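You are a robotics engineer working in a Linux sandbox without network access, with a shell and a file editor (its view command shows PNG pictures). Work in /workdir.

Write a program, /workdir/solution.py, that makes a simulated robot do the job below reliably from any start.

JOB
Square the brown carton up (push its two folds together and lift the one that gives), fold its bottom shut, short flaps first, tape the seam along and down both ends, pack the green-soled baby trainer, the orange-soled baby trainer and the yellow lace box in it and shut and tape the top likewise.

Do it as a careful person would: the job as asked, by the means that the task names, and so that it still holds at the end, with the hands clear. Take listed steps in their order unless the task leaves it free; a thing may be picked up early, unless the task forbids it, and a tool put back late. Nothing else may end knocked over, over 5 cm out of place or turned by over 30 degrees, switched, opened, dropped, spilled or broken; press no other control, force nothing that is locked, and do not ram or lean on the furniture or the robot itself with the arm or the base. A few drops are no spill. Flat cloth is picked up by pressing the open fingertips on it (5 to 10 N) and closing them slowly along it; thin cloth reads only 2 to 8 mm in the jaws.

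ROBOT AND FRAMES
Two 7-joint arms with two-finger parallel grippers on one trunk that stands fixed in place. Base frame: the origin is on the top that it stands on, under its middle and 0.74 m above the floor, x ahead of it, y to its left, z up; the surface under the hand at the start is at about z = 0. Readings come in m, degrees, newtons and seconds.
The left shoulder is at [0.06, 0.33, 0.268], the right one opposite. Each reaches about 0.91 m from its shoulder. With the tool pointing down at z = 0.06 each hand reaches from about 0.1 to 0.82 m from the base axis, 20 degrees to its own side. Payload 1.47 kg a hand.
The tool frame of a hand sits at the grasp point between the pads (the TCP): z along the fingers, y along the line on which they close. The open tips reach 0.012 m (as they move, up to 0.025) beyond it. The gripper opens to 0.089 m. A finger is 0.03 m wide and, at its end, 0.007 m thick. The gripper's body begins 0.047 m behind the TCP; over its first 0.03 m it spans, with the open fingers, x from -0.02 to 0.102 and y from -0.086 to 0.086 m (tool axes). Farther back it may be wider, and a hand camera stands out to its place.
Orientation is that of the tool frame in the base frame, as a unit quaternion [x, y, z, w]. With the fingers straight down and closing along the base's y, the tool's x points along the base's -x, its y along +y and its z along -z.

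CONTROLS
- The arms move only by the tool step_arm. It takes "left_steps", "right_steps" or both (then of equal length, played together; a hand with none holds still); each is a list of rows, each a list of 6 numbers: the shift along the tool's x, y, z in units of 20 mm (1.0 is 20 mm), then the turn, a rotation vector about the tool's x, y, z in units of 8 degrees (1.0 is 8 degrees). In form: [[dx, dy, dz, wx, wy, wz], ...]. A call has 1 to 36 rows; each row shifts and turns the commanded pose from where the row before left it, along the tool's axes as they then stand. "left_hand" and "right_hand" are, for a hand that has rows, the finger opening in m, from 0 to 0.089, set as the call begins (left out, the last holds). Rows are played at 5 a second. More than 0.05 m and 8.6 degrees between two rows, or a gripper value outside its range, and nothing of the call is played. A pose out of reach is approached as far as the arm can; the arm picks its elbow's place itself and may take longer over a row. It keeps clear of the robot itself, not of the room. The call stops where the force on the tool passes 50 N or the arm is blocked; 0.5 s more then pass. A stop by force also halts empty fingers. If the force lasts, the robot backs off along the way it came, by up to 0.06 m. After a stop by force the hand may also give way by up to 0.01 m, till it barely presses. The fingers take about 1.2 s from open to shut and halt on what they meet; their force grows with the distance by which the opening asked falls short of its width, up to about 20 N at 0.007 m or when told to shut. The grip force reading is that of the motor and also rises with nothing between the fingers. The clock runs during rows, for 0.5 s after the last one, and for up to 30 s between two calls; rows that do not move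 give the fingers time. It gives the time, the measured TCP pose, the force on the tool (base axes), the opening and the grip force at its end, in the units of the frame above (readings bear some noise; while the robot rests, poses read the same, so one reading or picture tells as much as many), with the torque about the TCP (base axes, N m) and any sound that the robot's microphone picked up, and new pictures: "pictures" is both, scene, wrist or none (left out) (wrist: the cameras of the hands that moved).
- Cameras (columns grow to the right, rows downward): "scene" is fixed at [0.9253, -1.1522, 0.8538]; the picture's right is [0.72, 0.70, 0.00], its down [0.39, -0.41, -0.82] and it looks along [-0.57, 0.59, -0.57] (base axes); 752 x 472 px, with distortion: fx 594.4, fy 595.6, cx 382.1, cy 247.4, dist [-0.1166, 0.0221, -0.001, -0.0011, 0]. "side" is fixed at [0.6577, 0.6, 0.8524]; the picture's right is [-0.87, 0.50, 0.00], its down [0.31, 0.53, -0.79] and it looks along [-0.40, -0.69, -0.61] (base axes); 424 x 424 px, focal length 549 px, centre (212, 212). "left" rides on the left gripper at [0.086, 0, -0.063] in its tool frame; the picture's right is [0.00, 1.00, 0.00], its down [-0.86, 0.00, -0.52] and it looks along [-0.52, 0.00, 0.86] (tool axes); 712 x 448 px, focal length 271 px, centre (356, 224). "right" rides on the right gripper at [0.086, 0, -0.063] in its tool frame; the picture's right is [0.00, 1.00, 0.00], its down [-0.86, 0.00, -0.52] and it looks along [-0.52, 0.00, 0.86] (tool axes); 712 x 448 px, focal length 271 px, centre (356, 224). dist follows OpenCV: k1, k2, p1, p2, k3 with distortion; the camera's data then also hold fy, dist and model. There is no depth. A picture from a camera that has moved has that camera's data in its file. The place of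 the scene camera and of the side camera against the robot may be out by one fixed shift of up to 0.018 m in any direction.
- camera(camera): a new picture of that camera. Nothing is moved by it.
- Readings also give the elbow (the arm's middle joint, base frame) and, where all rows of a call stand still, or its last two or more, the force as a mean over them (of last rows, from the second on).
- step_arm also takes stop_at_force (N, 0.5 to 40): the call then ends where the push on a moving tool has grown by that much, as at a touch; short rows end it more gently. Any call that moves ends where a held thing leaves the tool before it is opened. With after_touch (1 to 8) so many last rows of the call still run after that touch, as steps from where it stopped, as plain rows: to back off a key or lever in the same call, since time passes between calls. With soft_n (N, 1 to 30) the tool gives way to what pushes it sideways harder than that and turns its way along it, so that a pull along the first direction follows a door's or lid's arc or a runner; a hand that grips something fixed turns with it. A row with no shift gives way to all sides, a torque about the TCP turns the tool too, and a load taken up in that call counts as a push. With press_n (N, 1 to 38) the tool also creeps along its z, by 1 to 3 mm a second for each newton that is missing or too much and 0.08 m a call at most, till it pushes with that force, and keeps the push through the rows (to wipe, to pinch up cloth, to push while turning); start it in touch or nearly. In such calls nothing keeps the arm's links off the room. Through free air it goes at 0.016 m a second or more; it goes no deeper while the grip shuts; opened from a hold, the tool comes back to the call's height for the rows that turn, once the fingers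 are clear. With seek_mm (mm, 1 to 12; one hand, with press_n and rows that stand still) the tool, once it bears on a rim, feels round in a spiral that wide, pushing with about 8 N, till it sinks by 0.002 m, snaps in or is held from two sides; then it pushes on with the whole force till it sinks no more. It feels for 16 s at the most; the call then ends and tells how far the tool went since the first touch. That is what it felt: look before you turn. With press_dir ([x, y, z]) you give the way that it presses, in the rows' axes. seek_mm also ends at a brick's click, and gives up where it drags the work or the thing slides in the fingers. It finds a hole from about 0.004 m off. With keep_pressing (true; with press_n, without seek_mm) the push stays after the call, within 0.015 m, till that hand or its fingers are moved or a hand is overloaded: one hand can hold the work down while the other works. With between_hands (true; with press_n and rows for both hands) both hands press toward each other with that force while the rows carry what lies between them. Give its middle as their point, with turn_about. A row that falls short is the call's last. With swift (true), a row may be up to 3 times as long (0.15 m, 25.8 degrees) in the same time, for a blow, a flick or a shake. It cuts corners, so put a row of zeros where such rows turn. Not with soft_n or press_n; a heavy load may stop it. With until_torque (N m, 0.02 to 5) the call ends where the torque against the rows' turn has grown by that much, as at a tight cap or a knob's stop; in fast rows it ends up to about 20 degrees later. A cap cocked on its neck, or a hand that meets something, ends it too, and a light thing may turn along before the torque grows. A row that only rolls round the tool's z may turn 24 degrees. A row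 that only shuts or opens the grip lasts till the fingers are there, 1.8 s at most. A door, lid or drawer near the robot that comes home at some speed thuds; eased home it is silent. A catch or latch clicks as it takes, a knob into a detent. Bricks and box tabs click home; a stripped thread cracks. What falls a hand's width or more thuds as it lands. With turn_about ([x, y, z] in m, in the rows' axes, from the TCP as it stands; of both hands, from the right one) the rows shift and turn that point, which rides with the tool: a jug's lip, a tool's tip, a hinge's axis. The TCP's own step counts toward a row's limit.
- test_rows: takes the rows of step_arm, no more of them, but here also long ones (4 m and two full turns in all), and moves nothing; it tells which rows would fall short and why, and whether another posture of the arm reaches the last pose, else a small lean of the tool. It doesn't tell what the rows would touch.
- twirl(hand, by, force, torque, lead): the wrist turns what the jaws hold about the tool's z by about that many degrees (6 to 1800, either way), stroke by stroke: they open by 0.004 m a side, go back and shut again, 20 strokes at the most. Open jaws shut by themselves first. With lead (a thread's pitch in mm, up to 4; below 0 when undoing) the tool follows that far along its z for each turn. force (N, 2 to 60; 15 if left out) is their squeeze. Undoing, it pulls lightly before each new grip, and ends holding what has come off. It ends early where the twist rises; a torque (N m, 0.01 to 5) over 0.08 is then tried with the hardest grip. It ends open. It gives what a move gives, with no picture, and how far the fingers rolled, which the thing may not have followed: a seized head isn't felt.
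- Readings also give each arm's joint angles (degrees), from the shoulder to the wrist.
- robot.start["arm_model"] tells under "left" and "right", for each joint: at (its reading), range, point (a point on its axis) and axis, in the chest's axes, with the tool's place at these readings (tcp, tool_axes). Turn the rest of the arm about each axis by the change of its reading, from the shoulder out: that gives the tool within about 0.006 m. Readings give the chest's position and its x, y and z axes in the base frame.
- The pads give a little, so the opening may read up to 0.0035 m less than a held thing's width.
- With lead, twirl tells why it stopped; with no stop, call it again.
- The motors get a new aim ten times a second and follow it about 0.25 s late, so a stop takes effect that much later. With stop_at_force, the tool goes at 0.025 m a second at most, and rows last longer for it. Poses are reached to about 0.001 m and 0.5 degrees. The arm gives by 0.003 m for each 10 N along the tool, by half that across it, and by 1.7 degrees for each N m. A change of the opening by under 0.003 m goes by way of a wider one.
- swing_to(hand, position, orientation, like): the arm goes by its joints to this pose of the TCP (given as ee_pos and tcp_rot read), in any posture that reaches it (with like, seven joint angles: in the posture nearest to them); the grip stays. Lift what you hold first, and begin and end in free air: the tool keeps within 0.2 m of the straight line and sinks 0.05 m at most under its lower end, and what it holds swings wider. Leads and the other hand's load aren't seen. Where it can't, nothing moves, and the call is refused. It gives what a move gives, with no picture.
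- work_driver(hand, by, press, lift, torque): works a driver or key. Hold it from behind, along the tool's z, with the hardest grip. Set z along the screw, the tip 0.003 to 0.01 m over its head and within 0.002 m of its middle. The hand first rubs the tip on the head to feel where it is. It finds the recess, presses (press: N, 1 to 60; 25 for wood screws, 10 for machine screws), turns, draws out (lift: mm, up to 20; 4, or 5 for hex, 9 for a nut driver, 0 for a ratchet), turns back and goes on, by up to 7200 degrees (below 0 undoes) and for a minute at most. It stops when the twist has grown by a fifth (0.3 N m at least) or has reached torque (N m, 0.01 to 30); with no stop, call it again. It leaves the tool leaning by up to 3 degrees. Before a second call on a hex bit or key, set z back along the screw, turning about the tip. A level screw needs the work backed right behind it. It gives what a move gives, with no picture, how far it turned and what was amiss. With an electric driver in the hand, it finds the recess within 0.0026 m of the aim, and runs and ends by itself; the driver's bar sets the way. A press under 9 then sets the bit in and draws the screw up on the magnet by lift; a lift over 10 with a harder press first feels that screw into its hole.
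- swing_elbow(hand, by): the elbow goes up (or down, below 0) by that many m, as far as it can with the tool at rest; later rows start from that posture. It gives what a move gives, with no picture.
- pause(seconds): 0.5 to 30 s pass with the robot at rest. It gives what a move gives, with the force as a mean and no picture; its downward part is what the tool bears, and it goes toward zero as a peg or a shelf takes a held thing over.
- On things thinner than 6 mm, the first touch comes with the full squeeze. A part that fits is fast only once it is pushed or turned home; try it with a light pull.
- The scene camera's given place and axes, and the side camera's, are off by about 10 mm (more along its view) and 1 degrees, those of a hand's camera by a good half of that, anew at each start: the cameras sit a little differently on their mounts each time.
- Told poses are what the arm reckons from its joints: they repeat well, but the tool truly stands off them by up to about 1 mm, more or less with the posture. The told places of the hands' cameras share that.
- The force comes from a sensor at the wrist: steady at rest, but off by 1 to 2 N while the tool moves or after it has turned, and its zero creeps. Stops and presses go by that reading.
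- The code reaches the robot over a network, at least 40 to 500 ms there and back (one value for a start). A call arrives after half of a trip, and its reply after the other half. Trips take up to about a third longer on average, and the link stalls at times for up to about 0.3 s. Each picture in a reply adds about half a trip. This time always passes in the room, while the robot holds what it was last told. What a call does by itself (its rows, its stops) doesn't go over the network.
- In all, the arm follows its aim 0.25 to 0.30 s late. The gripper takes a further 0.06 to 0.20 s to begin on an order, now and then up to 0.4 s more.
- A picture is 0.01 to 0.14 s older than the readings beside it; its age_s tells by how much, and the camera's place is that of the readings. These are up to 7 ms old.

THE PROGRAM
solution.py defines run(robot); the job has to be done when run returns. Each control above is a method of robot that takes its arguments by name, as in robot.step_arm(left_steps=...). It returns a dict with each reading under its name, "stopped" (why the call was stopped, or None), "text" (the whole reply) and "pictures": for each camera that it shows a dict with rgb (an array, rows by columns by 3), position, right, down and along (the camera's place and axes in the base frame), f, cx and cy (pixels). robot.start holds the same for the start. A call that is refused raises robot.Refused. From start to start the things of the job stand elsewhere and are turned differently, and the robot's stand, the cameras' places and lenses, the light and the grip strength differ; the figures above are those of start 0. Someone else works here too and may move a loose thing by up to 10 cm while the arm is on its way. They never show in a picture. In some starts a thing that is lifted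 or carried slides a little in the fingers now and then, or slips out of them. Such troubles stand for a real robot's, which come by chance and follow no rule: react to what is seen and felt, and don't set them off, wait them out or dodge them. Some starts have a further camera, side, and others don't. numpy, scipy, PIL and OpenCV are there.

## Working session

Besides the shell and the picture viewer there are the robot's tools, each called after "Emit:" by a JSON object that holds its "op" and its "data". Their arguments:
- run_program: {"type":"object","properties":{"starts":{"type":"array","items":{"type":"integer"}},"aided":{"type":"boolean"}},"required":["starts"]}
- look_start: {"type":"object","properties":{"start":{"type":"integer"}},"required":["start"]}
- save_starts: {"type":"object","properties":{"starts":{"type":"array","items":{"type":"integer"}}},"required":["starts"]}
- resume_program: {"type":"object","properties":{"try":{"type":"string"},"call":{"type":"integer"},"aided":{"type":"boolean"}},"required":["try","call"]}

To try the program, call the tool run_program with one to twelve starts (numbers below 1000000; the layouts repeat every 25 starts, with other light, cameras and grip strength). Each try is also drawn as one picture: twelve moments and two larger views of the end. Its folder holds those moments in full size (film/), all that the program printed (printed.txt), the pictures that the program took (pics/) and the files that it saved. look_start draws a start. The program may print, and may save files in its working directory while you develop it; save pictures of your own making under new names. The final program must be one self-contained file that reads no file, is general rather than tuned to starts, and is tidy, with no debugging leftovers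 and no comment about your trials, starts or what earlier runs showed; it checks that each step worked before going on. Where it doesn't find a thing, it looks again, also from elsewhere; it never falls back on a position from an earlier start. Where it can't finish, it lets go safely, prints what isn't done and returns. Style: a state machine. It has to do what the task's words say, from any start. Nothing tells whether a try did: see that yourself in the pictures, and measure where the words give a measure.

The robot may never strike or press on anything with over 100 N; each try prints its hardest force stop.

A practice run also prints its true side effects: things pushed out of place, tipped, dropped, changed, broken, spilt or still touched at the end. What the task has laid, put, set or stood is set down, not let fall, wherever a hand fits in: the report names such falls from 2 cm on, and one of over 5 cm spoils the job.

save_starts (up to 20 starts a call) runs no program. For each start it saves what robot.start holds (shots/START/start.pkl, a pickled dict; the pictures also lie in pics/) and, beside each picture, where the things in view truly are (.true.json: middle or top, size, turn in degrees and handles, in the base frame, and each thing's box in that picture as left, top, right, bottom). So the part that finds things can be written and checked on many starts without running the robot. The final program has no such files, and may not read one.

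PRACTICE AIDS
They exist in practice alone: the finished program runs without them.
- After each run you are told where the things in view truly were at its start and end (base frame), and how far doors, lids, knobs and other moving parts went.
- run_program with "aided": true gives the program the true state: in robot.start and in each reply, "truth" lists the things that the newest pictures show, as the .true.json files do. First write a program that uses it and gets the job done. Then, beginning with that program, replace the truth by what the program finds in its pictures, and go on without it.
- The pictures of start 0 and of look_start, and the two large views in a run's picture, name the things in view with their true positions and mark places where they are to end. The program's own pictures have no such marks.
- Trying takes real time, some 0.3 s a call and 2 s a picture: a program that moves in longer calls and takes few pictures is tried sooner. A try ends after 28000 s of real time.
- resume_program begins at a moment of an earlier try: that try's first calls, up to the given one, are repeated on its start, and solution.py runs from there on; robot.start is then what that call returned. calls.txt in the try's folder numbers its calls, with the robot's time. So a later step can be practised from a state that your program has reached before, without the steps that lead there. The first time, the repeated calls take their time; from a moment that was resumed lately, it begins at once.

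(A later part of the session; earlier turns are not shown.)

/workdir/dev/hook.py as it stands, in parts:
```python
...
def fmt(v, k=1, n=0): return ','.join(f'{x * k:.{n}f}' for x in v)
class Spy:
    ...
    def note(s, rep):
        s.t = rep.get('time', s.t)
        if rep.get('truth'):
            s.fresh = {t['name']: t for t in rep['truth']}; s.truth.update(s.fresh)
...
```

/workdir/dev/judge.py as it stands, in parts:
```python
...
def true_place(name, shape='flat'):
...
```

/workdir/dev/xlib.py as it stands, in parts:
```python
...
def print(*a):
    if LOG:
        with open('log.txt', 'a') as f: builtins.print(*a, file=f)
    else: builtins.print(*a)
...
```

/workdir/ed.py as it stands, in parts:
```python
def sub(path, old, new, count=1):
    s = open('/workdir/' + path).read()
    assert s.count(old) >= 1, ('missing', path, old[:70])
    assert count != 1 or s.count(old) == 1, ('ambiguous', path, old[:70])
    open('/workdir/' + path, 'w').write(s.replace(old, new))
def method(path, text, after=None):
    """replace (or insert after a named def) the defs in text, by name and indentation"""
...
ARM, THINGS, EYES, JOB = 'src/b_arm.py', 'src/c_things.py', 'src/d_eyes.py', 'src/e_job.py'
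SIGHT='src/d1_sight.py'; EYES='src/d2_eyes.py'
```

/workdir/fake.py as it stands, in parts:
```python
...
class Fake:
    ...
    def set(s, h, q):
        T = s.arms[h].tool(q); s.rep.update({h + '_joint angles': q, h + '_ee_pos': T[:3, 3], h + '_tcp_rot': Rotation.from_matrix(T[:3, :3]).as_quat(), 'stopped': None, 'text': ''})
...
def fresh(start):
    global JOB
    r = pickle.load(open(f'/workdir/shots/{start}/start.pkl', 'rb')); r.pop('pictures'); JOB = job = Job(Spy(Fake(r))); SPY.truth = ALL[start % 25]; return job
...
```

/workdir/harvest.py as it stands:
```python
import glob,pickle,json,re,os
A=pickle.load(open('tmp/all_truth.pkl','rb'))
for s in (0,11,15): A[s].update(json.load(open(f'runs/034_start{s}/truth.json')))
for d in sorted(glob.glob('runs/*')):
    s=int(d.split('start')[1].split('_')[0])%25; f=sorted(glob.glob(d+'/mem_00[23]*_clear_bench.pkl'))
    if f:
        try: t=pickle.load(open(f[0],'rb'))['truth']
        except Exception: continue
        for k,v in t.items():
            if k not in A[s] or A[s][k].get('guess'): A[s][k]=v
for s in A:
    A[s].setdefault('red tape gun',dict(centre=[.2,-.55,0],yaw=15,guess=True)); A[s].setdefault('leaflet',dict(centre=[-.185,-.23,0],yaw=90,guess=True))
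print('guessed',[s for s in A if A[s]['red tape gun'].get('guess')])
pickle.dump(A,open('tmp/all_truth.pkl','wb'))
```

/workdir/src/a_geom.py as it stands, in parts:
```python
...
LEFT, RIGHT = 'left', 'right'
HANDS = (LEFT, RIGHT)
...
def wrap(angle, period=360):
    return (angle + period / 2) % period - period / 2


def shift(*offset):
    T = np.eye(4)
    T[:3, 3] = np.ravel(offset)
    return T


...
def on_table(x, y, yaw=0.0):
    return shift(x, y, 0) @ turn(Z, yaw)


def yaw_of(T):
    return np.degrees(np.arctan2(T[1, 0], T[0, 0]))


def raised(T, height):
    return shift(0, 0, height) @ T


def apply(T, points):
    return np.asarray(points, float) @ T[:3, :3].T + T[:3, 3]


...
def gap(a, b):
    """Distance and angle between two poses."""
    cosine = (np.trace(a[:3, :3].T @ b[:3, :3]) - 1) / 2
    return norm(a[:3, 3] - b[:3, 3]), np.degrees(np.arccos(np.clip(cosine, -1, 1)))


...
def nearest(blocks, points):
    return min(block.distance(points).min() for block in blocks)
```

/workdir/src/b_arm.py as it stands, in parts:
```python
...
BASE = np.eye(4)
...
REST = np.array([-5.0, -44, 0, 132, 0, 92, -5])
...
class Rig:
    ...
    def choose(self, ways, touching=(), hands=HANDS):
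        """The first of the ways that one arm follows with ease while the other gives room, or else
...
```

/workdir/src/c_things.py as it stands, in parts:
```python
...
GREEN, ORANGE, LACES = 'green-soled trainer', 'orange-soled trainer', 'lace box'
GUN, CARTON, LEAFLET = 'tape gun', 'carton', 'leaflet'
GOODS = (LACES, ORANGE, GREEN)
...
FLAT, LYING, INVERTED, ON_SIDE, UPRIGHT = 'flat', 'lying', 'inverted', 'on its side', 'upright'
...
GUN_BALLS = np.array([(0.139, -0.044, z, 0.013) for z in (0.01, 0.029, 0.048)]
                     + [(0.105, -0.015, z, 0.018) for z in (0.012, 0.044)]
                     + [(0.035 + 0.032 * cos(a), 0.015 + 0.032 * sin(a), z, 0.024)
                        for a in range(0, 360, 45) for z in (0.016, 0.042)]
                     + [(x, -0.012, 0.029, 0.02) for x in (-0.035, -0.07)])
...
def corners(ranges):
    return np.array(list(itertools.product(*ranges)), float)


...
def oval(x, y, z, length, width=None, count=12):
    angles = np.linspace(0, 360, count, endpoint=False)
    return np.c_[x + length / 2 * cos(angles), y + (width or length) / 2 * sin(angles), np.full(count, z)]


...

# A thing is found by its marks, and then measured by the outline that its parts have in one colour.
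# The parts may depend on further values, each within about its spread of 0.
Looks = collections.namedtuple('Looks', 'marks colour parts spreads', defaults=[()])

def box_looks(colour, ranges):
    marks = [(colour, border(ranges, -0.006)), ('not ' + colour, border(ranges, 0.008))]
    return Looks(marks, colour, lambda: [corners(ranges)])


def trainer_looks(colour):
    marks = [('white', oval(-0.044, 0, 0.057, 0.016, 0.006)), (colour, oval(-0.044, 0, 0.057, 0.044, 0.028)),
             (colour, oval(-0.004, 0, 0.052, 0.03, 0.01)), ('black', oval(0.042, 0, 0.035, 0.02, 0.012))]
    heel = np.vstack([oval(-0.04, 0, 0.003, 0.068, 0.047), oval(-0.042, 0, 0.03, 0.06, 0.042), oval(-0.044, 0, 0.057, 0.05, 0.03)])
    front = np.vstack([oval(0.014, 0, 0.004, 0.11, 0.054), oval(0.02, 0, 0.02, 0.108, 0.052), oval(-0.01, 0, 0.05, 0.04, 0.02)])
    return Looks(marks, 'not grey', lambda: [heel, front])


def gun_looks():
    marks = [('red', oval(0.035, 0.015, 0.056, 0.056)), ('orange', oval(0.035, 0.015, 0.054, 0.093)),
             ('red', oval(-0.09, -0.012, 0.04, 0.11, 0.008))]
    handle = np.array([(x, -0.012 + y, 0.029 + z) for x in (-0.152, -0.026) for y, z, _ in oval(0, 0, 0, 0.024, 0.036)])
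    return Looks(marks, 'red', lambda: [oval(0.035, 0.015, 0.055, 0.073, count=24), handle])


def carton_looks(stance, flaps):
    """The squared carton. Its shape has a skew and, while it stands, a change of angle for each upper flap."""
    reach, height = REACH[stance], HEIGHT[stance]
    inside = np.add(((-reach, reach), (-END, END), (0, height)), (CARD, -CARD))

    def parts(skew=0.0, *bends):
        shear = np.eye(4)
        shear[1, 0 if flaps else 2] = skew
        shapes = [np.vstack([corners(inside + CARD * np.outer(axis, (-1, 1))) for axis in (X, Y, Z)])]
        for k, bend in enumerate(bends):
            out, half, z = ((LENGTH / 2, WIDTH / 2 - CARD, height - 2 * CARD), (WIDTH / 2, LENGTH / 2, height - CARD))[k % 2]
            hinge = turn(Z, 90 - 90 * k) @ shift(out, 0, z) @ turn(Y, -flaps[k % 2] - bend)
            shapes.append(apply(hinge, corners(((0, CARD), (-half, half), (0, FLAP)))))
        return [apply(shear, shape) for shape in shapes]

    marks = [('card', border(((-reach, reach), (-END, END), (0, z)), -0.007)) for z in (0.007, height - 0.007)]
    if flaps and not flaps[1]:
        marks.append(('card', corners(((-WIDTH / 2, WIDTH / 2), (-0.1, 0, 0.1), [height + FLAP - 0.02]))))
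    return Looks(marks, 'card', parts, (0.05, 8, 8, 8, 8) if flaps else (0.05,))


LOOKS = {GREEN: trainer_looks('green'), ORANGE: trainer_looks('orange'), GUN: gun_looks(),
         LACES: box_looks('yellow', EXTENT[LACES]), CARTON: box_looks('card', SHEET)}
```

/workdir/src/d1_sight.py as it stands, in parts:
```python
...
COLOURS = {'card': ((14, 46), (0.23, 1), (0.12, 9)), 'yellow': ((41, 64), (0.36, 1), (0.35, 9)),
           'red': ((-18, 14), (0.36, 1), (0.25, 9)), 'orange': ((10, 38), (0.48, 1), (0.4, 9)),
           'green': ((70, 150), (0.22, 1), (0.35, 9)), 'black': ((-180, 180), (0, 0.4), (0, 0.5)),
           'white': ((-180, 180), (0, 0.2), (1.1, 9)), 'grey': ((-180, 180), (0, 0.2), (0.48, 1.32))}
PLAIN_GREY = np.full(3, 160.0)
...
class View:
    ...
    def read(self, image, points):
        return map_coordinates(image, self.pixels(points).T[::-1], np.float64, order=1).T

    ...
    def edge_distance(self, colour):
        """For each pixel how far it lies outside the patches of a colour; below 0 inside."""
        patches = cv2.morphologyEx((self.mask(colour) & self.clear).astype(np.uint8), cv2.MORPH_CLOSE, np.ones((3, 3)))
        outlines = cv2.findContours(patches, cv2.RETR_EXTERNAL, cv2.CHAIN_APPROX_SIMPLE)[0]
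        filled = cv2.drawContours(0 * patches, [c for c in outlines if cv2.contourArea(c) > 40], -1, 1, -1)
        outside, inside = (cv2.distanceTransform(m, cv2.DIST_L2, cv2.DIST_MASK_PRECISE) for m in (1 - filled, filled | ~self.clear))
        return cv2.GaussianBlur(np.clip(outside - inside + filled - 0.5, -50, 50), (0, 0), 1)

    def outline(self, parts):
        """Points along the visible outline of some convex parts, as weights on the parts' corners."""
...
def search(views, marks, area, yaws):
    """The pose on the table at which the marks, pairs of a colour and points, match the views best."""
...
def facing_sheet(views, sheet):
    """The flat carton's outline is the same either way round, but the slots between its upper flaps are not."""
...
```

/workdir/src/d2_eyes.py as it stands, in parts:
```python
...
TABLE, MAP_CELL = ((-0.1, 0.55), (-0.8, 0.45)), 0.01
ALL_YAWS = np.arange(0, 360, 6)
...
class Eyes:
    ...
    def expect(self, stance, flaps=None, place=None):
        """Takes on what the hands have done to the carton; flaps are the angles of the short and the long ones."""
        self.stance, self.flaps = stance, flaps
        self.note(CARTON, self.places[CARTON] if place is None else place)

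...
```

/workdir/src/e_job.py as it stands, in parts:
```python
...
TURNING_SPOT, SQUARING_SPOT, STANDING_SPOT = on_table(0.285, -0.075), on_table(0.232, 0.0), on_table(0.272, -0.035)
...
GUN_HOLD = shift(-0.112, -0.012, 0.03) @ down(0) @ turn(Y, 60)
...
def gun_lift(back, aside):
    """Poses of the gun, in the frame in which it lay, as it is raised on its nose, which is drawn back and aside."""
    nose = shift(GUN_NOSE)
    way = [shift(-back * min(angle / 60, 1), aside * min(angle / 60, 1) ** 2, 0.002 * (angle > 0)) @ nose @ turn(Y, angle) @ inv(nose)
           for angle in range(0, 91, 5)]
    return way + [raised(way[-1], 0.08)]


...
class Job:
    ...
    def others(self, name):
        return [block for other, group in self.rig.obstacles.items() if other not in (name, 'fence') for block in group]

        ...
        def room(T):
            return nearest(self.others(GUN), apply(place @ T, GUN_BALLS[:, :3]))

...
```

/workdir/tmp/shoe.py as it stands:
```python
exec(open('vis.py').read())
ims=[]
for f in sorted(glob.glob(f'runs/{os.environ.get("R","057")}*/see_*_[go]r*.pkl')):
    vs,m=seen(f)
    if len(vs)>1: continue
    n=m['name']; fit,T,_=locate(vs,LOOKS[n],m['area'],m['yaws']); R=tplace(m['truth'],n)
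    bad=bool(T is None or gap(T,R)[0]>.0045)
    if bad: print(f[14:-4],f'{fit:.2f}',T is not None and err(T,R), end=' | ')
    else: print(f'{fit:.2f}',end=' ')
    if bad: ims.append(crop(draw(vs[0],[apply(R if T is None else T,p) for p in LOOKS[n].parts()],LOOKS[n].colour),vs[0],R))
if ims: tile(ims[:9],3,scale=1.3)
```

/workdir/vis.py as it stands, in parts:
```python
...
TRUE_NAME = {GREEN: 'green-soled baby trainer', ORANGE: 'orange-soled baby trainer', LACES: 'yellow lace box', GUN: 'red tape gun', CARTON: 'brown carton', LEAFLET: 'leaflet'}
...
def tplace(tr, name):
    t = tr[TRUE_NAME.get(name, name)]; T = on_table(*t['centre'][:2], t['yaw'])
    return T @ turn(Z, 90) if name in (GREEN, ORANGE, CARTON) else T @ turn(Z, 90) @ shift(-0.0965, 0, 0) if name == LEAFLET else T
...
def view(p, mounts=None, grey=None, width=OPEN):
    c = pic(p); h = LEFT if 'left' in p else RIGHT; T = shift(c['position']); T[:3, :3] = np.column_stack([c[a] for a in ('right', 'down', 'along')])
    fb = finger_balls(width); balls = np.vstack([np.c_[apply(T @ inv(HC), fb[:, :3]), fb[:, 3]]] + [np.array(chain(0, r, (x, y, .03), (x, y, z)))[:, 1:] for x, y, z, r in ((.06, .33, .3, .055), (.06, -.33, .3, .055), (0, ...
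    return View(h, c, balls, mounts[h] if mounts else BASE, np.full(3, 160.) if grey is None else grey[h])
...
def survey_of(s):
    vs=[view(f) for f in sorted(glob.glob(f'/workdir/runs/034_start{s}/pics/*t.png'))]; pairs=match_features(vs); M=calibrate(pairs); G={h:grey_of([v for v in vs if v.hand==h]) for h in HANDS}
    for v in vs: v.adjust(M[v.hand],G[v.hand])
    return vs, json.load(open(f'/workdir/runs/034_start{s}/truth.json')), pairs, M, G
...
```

```bash
cd /workdir && python3 - <<'EOF'
exec(open('ed.py').read())
sub(SIGHT, "'orange': ((10, 38), (0.48, 1), (0.4, 9)),", "'orange': ((10, 38), (0.48, 1), (0.25, 9)),")
sub(SIGHT, "'green': ((70, 150), (0.22, 1), (0.35, 9)),", "'green': ((70, 150), (0.22, 1), (0.25, 9)),")
sub(SIGHT, "'white': ((-180, 180), (0, 0.2), (1.1, 9))", "'pale': ((-180, 180), (0, 0.25), (0.6, 9))")
sub(SIGHT, """        \"\"\"For each pixel how far it lies outside the patches of a colour; below 0 inside.\"\"\"
""", """        \"\"\"For each pixel how far it lies outside the patches of a colour; below 0 inside.

        What a patch encloses belongs to it, unless it is pale as the table is.
        \"\"\"
""")
sub(SIGHT, "cv2.findContours(patches, cv2.RETR_EXTERNAL,", "cv2.findContours(patches, cv2.RETR_LIST if colour == 'pale' else cv2.RETR_EXTERNAL,")
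method(SIGHT, '''
def fit_outline(views, looks, start):
    """Moves and shapes a thing till the outlines of its parts run round the patches of their colours.

    Returns the share of the outlines that does, the thing's pose and the further values of its shape.
    """
    spreads = np.array([0.02, 0.02, 10, *looks.spreads])
    edges = {(view, colour): view.edge_distance(colour) for view in views for colour in looks.parts()}

    def parts_at(values):
        T = start @ on_table(*(values * spreads)[:3])
        return {colour: [apply(T, part) for part in parts] for colour, parts in looks.parts(*(values * spreads)[3:]).items()}

    def misses(values, outlines):
        parts = parts_at(values)
        return np.concatenate([view.read(edge, outlines[view, colour] @ np.vstack(parts[colour])) for (view, colour), edge in edges.items()])

    values = np.zeros(len(spreads))
    for tolerance in (6, 3, 1.5, 1):
        outlines = {(view, colour): view.outline(parts_at(values)[colour]) for view, colour in edges}
        values = least_squares(lambda values: np.r_[misses(values, outlines), values], values, loss='cauchy',
                               f_scale=tolerance, xtol=1e-3, max_nfev=25).x
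    left, values = misses(values, outlines), values * spreads
    return np.count_nonzero(np.abs(left) < 3) / max(len(left), 20), start @ on_table(*values[:3]), values[3:]

def locate(views, looks, area, yaws, guesses=()):
    """Where a thing is: (how well it fits, pose, further values of its shape)."""
    found, score = search(views, looks.marks, area, yaws)
    fits = [fit_outline(views, looks, start) for start in ([found, *guesses] if score > 0.45 else guesses)]
    return max(fits, key=lambda fit: fit[0], default=(0, None, None))
''')
sub(THINGS, """by the outline that its parts have in one colour.
# The parts may""", """by the outlines of its parts, which are listed by colour.
# The parts may""")
sub(THINGS, "'marks colour parts spreads'", "'marks parts spreads'")
sub(THINGS, "Looks(marks, colour, lambda: [corners(ranges)])", "Looks(marks, lambda: {colour: [corners(ranges)]})")
sub(THINGS, "('white', oval(-0.044, 0, 0.057, 0.016, 0.006)), (colour, oval(-0.044, 0, 0.057, 0.044, 0.028))", "('pale', oval(-0.042, 0, 0.057, 0.02, 0.008)), (colour, oval(-0.043, 0, 0.057, 0.044, 0.028))")
sub(THINGS, "Looks(marks, 'not grey', lambda: [heel, front])", "Looks(marks, lambda: {'not grey': [heel, front], 'pale': [oval(-0.042, 0, 0.0578, 0.036, 0.019, 24)]})")
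sub(THINGS, "Looks(marks, 'red', lambda: [oval(0.035, 0.015, 0.055, 0.073, count=24), handle])", "Looks(marks, lambda: {'red': [oval(0.035, 0.015, 0.055, 0.073, count=24), handle]})")
sub(THINGS, "return [apply(shear, shape) for shape in shapes]", "return {'card': [apply(shear, shape) for shape in shapes]}")
sub(THINGS, "Looks(marks, 'card', parts,", "Looks(marks, parts,")
sub('tmp/shoe.py', "LOOKS[n].parts()],LOOKS[n].colour)", "LOOKS[n].parts()['not grey']],'not grey')")
sub('tmp/shoe.py', "    if len(vs)>1: continue\n", "")
sub('tmp/shoe.py', "print(f'{fit:.2f}',end=' ')", "print(f'{fit:.2f}/{gap(T,R)[0]*1000:.0f}/{gap(T,R)[1]:.0f}',end=' ')")
EOF
python3 - < tmp/shoe.py
```

```text
0.86/1/0 0.94/1/1 0.78/1/0 0.71/1/0 0.66/1/1 0.86/2/1 0.90/3/1 0.91/1/0 0.77/1/0 3/see_0034_orang 0.71 3.6,3.3 3.1 | 0.88/3/0 0.80/1/0 0.70/4/2 0.89/1/0 0.93/2/1 0.93/1/1 0.71/1/1 0.75/1/1 0.83/0/0 0.95/1/1 0.88/1/2 0.84/0/0 0.95/1/1 0.87/1/2 0.88/0/0 0.92/2/1 0.87/2/1 0.75/2/1 0.95/2/1 0.88/1/1 0.82/1/1 0.75/1/2 0.85/2/0 0.91/0/1 0.83/1/0 0.74/0/0 7/see_0038_green 0.85 8.6,0.5 1.2 | 7/see_0047_green 0.83 9.9,0.9 0.9 | 0.73/1/0 0.89/2/1 
```

```bash
cd /workdir && cat > tmp/sv.py <<'EOF'
exec(open('vis.py').read())
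P=int(os.environ['P'])
for d in sorted(glob.glob('runs/034_start*'))[P::2]:
    s=int(d.split('start')[1]); vs,tr,*_=survey_of(s); o=[]
    for n in (CARTON,GUN,*GOODS):
        if TRUE_NAME[n] not in tr: continue
        sc=search(vs,LOOKS[n].marks,TABLE,ALL_YAWS)[1]; fit,T,_=locate(vs,LOOKS[n],TABLE,ALL_YAWS)
        if n==CARTON: T=facing_sheet(vs,T)
        d_,a=gap(T,tplace(tr,n)@shift(*((.002,-.005,0) if n==GUN else (0,0,0)))); o.append(f'{sc:.2f}/{fit:.2f}/{d_*1000:.0f}/{abs(wrap(a,180 if n==LACES else 360)):.0f}')
    print(s,*o)
EOF
./par tmp/sv.py
```

```text
0 0.81/0.88/1/0 0.97/0.99/2/0 0.88/0.98/2/1 0.67/0.89/1/0 0.77/0.87/2/2
15 0.81/0.95/3/1 0.97/0.97/1/0 0.91/1.00/1/1 0.75/0.93/0/0 0.79/0.85/2/1
11 0.79/0.92/1/0 0.93/0.95/1/1 0.91/0.99/1/0 0.71/0.95/2/0 0.81/0.90/2/0
```

```bash
cd /workdir && tail -22 runs/057_start1/log.txt | cut -c1-130; sed -n '574,600p' runs/057_start1/calls.txt | cut -c1-200 | head -8; ls runs/057_start1/film; python3 - <<'EOF'
import cv2
im=cv2.imread('/workdir/runs/057_start1/film.png'); cv2.imwrite('/workdir/tmp/m.png',im[600:])
EOF
```

```text
    see leaflet 7,8,0
== take_gun t=1276 call 564
  567 st l 255,99,370 F -0,2,-0 w89 | r 255,-170,369 F -0,0,0 w89 | 
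    see carton upright 281,-35 -4 s0.95 q0.99 e 0,-1,1 2,0,8,0,-0 
  570 st r 255,-170,369 F -0,-0,-0 w55 | 
    see tape g  159,-537 8 s0.96 q0.98 e -2,-6,0  
  575 st r 50,-565,30 F -0,0,-0 w55 | 
  576 st r 50,-565,30 F -0,-0,-0 w22 | 
  577 st r -47,-640,345 F 0,0,-5 w22 | 
== hold_flaps t=1317 call 577
  578 st l 309,352,358 F -0,1,0 w0 | 
    plan hold_flaps 17.6 mut 22 | l 7,29,100,101,138,-69,-140 o/r 93,32 lim 26 | r -12,-25,11,110,27,124,5 o/r 92,83 lim 46
  585 st l 154,-90,224 F 0,0,-0 w0 | 
  586 st r 292,98,434 F -0,-0,-4 w22 |  right hand out of reach, approached as far as the arm can: row 23 (row 23: the arm would m
EXC ['hold_flaps', 'follow'] a move of the right hand was cut short
== back_off t=1341 call 586
  587 st l 153,-62,334 F 0,0,0 w0 | r 290,83,538 F 0,0,-4 w22 |  right hand out of reach, approached as far as the arm can: row 23
== free_hands t=1346 call 587
  593 st r -162,-632,237 F 0,0,-1 w22 |  stopped in row 27 (right hand): the force on the tool passed its limit at 55 N (the readi
EXC ['free_hands', 'lay_gun_down', 'follow'] a move of the right hand was cut short
== weigh_up t=1371 call 593
== give_up t=1371 call 593
574 1306.0 s camera
575 1308.5 s step_arm
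576 1310.4 s step_arm
577 1317.4 s step_arm
578 1319.7 s step_arm
579 1323.7 s swing_to
580 1325.5 s swing_to
581 1328.8 s swing_to
00_0s.png
01_46s.png
02_96s.png
03_138s.png
04_220s.png
05_307s.png
06_482s.png
07_668s.png
08_827s.png
09_972s.png
10_1199s.png
11_1371s.png
```

View /workdir/tmp/m.png

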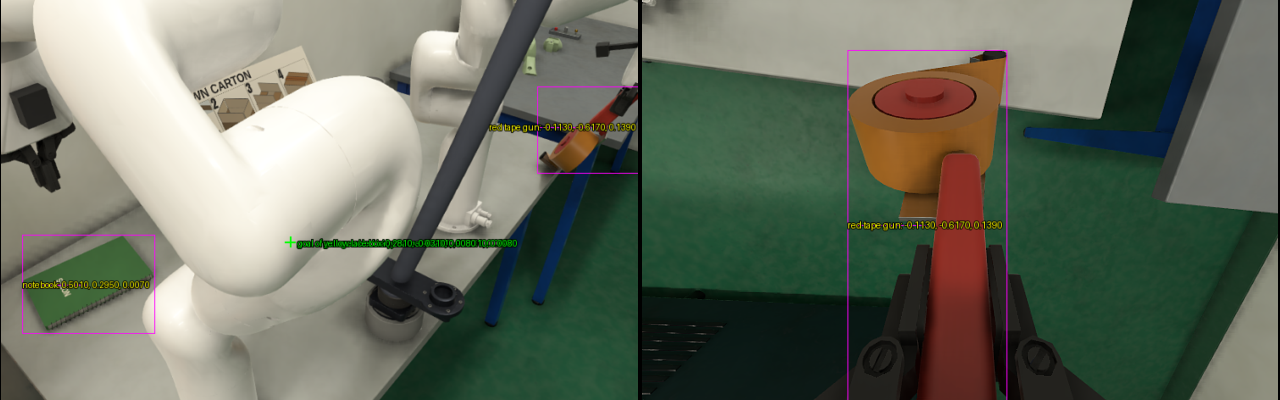

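```bash
cd /workdir && python3 - < harvest.py; cat > tmp/w.py <<'EOF'
exec(open('fake.py').read())
P=int(os.environ['P'])
for s in [1,3,6,7,9,11,13,15,18,0,17,2][P::2]:
    job=fresh(s); rig=job.rig; T=true_place(GUN); job.eyes.note(GUN,T); job.eyes.note(LEAFLET,true_place(LEAFLET)); job.eyes.expect(INVERTED,(87,47),STANDING_SPOT)
    for h in HANDS: SPY.r.set(h,REST)
    rig.reply=SPY.r.rep; out=[]
    for back in (0,.1,.2,.3,.4):
        o=[]
        for aside in (0,-.06,.06):
            lift=np.array(gun_lift(back,aside)); room=lambda L: nearest(job.others(GUN), apply(T@L, GUN_BALLS[:, :3]))
            ok=min(map(room,lift))>min(room(BASE)-.005,.04)
            o.append(f'{rig.choose([list(T@[raised(GUN_HOLD,.09),*(lift@GUN_HOLD)])],[GUN],[RIGHT])[0]:4.1f}' if ok else '   x')
        out.append(''.join(o))
    print(f'{s:2}',f'{fmt(T[:2,3],1000):8}',f'{yaw_of(T):4.0f}',' |'.join(out))
EOF
./par tmp/w.py | cut -c1-190
```

```text
guessed [2, 4, 5, 8, 10, 12, 14, 16, 17, 19, 20, 21, 22, 23, 24]
 1 160,-526   10  2.1 1.7 2.8 | 1.6 1.4 2.9 | 1.5 1.4 1.8 | 1.4 1.3 3.8 | 1.3 1.3 6.3
 6 229,-497    1 25.023.4   x |18.911.525.0 | 7.8 6.325.0 | 5.1 5.025.0 | 5.1 5.025.0
 9 241,-545   13  1.9 3.6 2.3 | 1.4 1.3 1.7 | 1.3 1.3 1.4 | 1.3 1.3 1.4 | 1.2 1.2 1.3
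13 263,-641    3 13.316.710.4 | 1.3 1.3 1.3 | 1.3 1.2 1.3 | 1.3 1.2 1.4 | 1.3 1.2 1.3
18 135,-555   -2  2.1 1.7   x | 1.5 1.4 1.8 | 1.4 1.3 1.7 | 1.4 1.3 1.8 | 2.0 2.1 2.6
17 200,-550   15  1.6 1.4 2.1 | 1.4 1.3 1.5 | 1.4 1.3 1.5 | 1.3 1.3 1.4 | 1.3 1.3 1.3
 3 160,-526   10  2.1 1.7 2.8 | 1.6 1.4 2.9 | 1.5 1.4 1.8 | 1.4 1.3 3.8 | 1.3 1.3 6.3
 7 164,-539   29  1.9 1.8 2.1 | 1.8 1.7 2.0 | 1.7 1.6 1.9 | 1.6 1.5 1.9 | 1.7 2.1 1.8
11 140,-569   -1  1.7 1.5 2.2 | 1.4 1.4 1.6 | 1.4 1.3 1.6 | 1.4 1.3 1.7 | 1.3 1.3 2.2
15 219,-536   35    x 1.4 1.5 | 1.4 1.3 1.5 | 1.4 1.3 1.5 | 1.4 1.4 1.5 | 1.5 1.6 1.5
 0 20,146   -179 25.025.0   x |25.025.0   x |25.025.0   x |   x25.0   x |   x16.5   x
 2 200,-550   15  1.6 1.4 2.1 | 1.4 1.3 1.5 | 1.4 1.3 1.5 | 1.3 1.3 1.4 | 1.3 1.3 1.3
```

```bash
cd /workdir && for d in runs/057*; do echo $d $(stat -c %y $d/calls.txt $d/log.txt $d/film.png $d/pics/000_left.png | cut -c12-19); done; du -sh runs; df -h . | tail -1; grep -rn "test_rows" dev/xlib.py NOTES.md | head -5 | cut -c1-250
```

```text
runs/057_start1 00:00:00 06:52:53 00:00:00 00:00:00
runs/057_start3 00:00:00 06:49:10 00:00:00 00:00:00
runs/057_start6 00:00:00 06:32:07 00:00:00 00:00:00
runs/057_start7 00:00:00 06:49:37 00:00:00 00:00:00
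634M	runs
/dev/vda        252G  2.2G   79G   3% /
```

```bash
cd /workdir && cat > dev/e19.py <<'EOF'
def main(job):
    r = job.rig.robot
    for a in (dict(left_steps=[[0,0,3,0,0,0],[2,0,0,0,0,3]]), dict(left_steps=[[0,0,1,0,0,0],[-35,0,0,0,0,0],[35,0,0,0,0,0]]), dict(left_steps=[[0,0,1,0,0,0],[15,-14,0,0,0,0]], right_steps=[[0,0,1,0,0,0],[0,0,0,0,0,0]]), dict(left_steps=[[0,0,12*(-1)**k,0,0,0] for k in range(20)])):
        try: t=time.time(); rep = r.test_rows(**a); log({k: str(v)[:700] for k, v in rep.items()}, time.time()-t)
        except r.Refused as e: pass
EOF
./mk e19
```

```text
(no output)
```

Emit:
{"op": "run_program", "data": {"starts": [17], "aided": true}}

```text
start 17: the program ran to its end; ended at 1 s after 4 calls; force stops 0; side effects: none; picture: runs/058_start17/film.png
truly, at the start (base frame, m): brown carton middle [0.242, -0.302, 0.002], turned 89.0 degrees; green-soled baby trainer middle [0.102, -0.622, 0.029], turned 142.0 degrees; brown carton inside top [0.281, -0.303, 0.079], turned 89.0 degrees; orange-soled baby trainer middle [0.056, -0.485, 0.029], turned 88.0 degrees; yellow lace box middle [0.289, -0.59, 0.013], turned -23.0 degrees; brown carton back bottom flap middle [0.328, -0.153, 0.011], turned to 0.0 degrees (shut 90.0, open 0.0); brown carton back wall middle [0.244, -0.152, 0.011], turned to 178.0 degrees (shut 90.0, open 0.0); brown carton back top flap middle [0.16, -0.151, 0.011], turned to 0.0 degrees (shut 90.0, open 0.0); notebook middle [-0.201, -0.695, 0.007], turned 170.0 degrees; brown carton front bottom flap middle [0.325, -0.303, 0.002], turned to 0.0 degrees (shut 90.0, open 0.0); brown carton left bottom flap middle [0.321, -0.338, 0.008], turned to 0.0 degrees (shut 90.0, open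 0.0)
truly, at the end (base frame, m): brown carton middle [0.242, -0.302, 0.002], turned 89.0 degrees; green-soled baby trainer middle [0.102, -0.622, 0.029], turned 142.0 degrees; brown carton inside top [0.281, -0.303, 0.079], turned 89.0 degrees; orange-soled baby trainer middle [0.056, -0.485, 0.029], turned 88.0 degrees; yellow lace box middle [0.289, -0.59, 0.013], turned -23.0 degrees; brown carton back bottom flap middle [0.328, -0.153, 0.011], turned to 0.0 degrees (shut 90.0, open 0.0); brown carton back wall middle [0.244, -0.152, 0.011], turned to 178.0 degrees (shut 90.0, open 0.0); brown carton back top flap middle [0.16, -0.151, 0.011], turned to 0.0 degrees (shut 90.0, open 0.0); notebook middle [-0.201, -0.695, 0.007], turned 170.0 degrees; brown carton front bottom flap middle [0.325, -0.303, 0.002], turned to 0.0 degrees (shut 90.0, open 0.0); brown carton left bottom flap middle [0.321, -0.338, 0.008], turned to 0.0 degrees (shut 90.0, open 0.0)
truly, parts that move: brown carton back bottom flap turns from 90 (shut) to 0 (open) degrees: 0 at the start, 0 to 0 on the way, 0 at the end; brown carton back wall turns from 90 (shut) to 0 (open) degrees: 178 at the start, 178 to 178 on the way, 178 at the end; brown carton back top flap turns from 90 (shut) to 0 (open) degrees: 0 at the start, 0 to 0 on the way, 0 at the end; brown carton front bottom flap turns from 90 (shut) to 0 (open) degrees: 0 at the start, 0 to 0 on the way, 0 at the end; brown carton left bottom flap turns from 90 (shut) to 0 (open) degrees: 0 at the start, 0 to 0 on the way, 0 at the end
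```

```bash
cd /workdir && W=1200 ./lg
```

```text
# runs/058_start17
{'stopped': 'None', 'text': 'every row is in reach', 'every row is in reach': '', 'truth': "[{'name': 'brown carton', 'centre': [0.242, -0.302, 0.002], 'size': [0.22, 0.091, 0.004], 'yaw': 89.0, 'tilt': 0, 'foot_top_z': [0.0, 0.004]}, {'name': 'green-soled baby trainer', 'centre': [0.102, -0.622, 0.029], 'size': [0.053, 0.148, 0.058], 'yaw': 142.0, 'tilt': 0, 'foot_top_z': [0.0, 0.058]}, {'name': 'brown carton inside', 'top': [0.281, -0.303, 0.079], 'size': [0.208, 0.138], 'yaw': 89.0}, {'name': 'orange-soled baby trainer', 'centre': [0.056, -0.485, 0.029], 'size': [0.053, 0.148, 0.058], 'yaw': 88.0, 'tilt': 0, 'foot_top_z': [0.0, 0.058]}, {'name': 'yellow lace box', 'centre': [0.289, -0.59, 0.013], 'size': [0.09, 0.04, 0.026], 'yaw': -23.0, 'tilt': 0, 'foot_top_z': [0.0, 0.026]}, ", 'pictures': '{}'} 0.2532668113708496
{'stopped': 'None', 'text': 'left hand would fall short: row 2, 3 (row 2: the arm is stretched; short by 0.488 m and 0.0 degrees; another posture of the arm reaches the last pose)', 'left hand would fall short': 'row 2, 3 (row 2: the arm is stretched; short by 0.488 m and 0.0 degrees; another posture of the arm reaches the last pose)', 'truth': "[{'name': 'brown carton', 'centre': [0.242, -0.302, 0.002], 'size': [0.22, 0.091, 0.004], 'yaw': 89.0, 'tilt': 0, 'foot_top_z': [0.0, 0.004]}, {'name': 'green-soled baby trainer', 'centre': [0.102, -0.622, 0.029], 'size': [0.053, 0.148, 0.058], 'yaw': 142.0, 'tilt': 0, 'foot_top_z': [0.0, 0.058]}, {'name': 'brown carton inside', 'top': [0.281, -0.303, 0.079], 'size': [0.208, 0.138], 'yaw': 89.0}, {'name': 'orange-soled baby trainer', 'centre': [0.056, -0.485, 0.029], 'size': [0.053, 0.148, 0.058], 'yaw': 88.0, 'tilt': 0, 'foot_top_z': [0.0, 0.058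]}, {'name': 'yellow lace box', 'centre': [0.289, -0.59, 0.013], 'size': [0.09, 0.04, 0.026], 'yaw': -23.0, 'tilt': 0, 'foot_top_z': [0.0, 0.026]}, ", 'pictures': '{}'} 0.4396960735321045
{'stopped': 'None', 'text': 'left hand would fall short: row 2 (row 2: the arm would meet the other arm; short by 0.164 m and 0.0 degrees; no clear posture reaches the last pose from here)', 'left hand would fall short': 'row 2 (row 2: the arm would meet the other arm; short by 0.164 m and 0.0 degrees; no clear posture reaches the last pose from here)', 'truth': "[{'name': 'brown carton', 'centre': [0.242, -0.302, 0.002], 'size': [0.22, 0.091, 0.004], 'yaw': 89.0, 'tilt': 0, 'foot_top_z': [0.0, 0.004]}, {'name': 'green-soled baby trainer', 'centre': [0.102, -0.622, 0.029], 'size': [0.053, 0.148, 0.058], 'yaw': 142.0, 'tilt': 0, 'foot_top_z': [0.0, 0.058]}, {'name': 'brown carton inside', 'top': [0.281, -0.303, 0.079], 'size': [0.208, 0.138], 'yaw': 89.0}, {'name': 'orange-soled baby trainer', 'centre': [0.056, -0.485, 0.029], 'size': [0.053, 0.148, 0.058], 'yaw': 88.0, 'tilt': 0, 'foot_top_z': [0.0, 0.058]}, {'name': 'yellow lace box', 'centre': [0.289, -0.59, 0.013], 'size': [0.09, 0.04, 0.026], 'yaw': -23.0, 'tilt': 0, 'foot_top_z': [0.0, 0.026]}, ", 'pictures': '{}'} 0.4232189655303955
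  0 REFUSED test_rows row 17 goes too far
```

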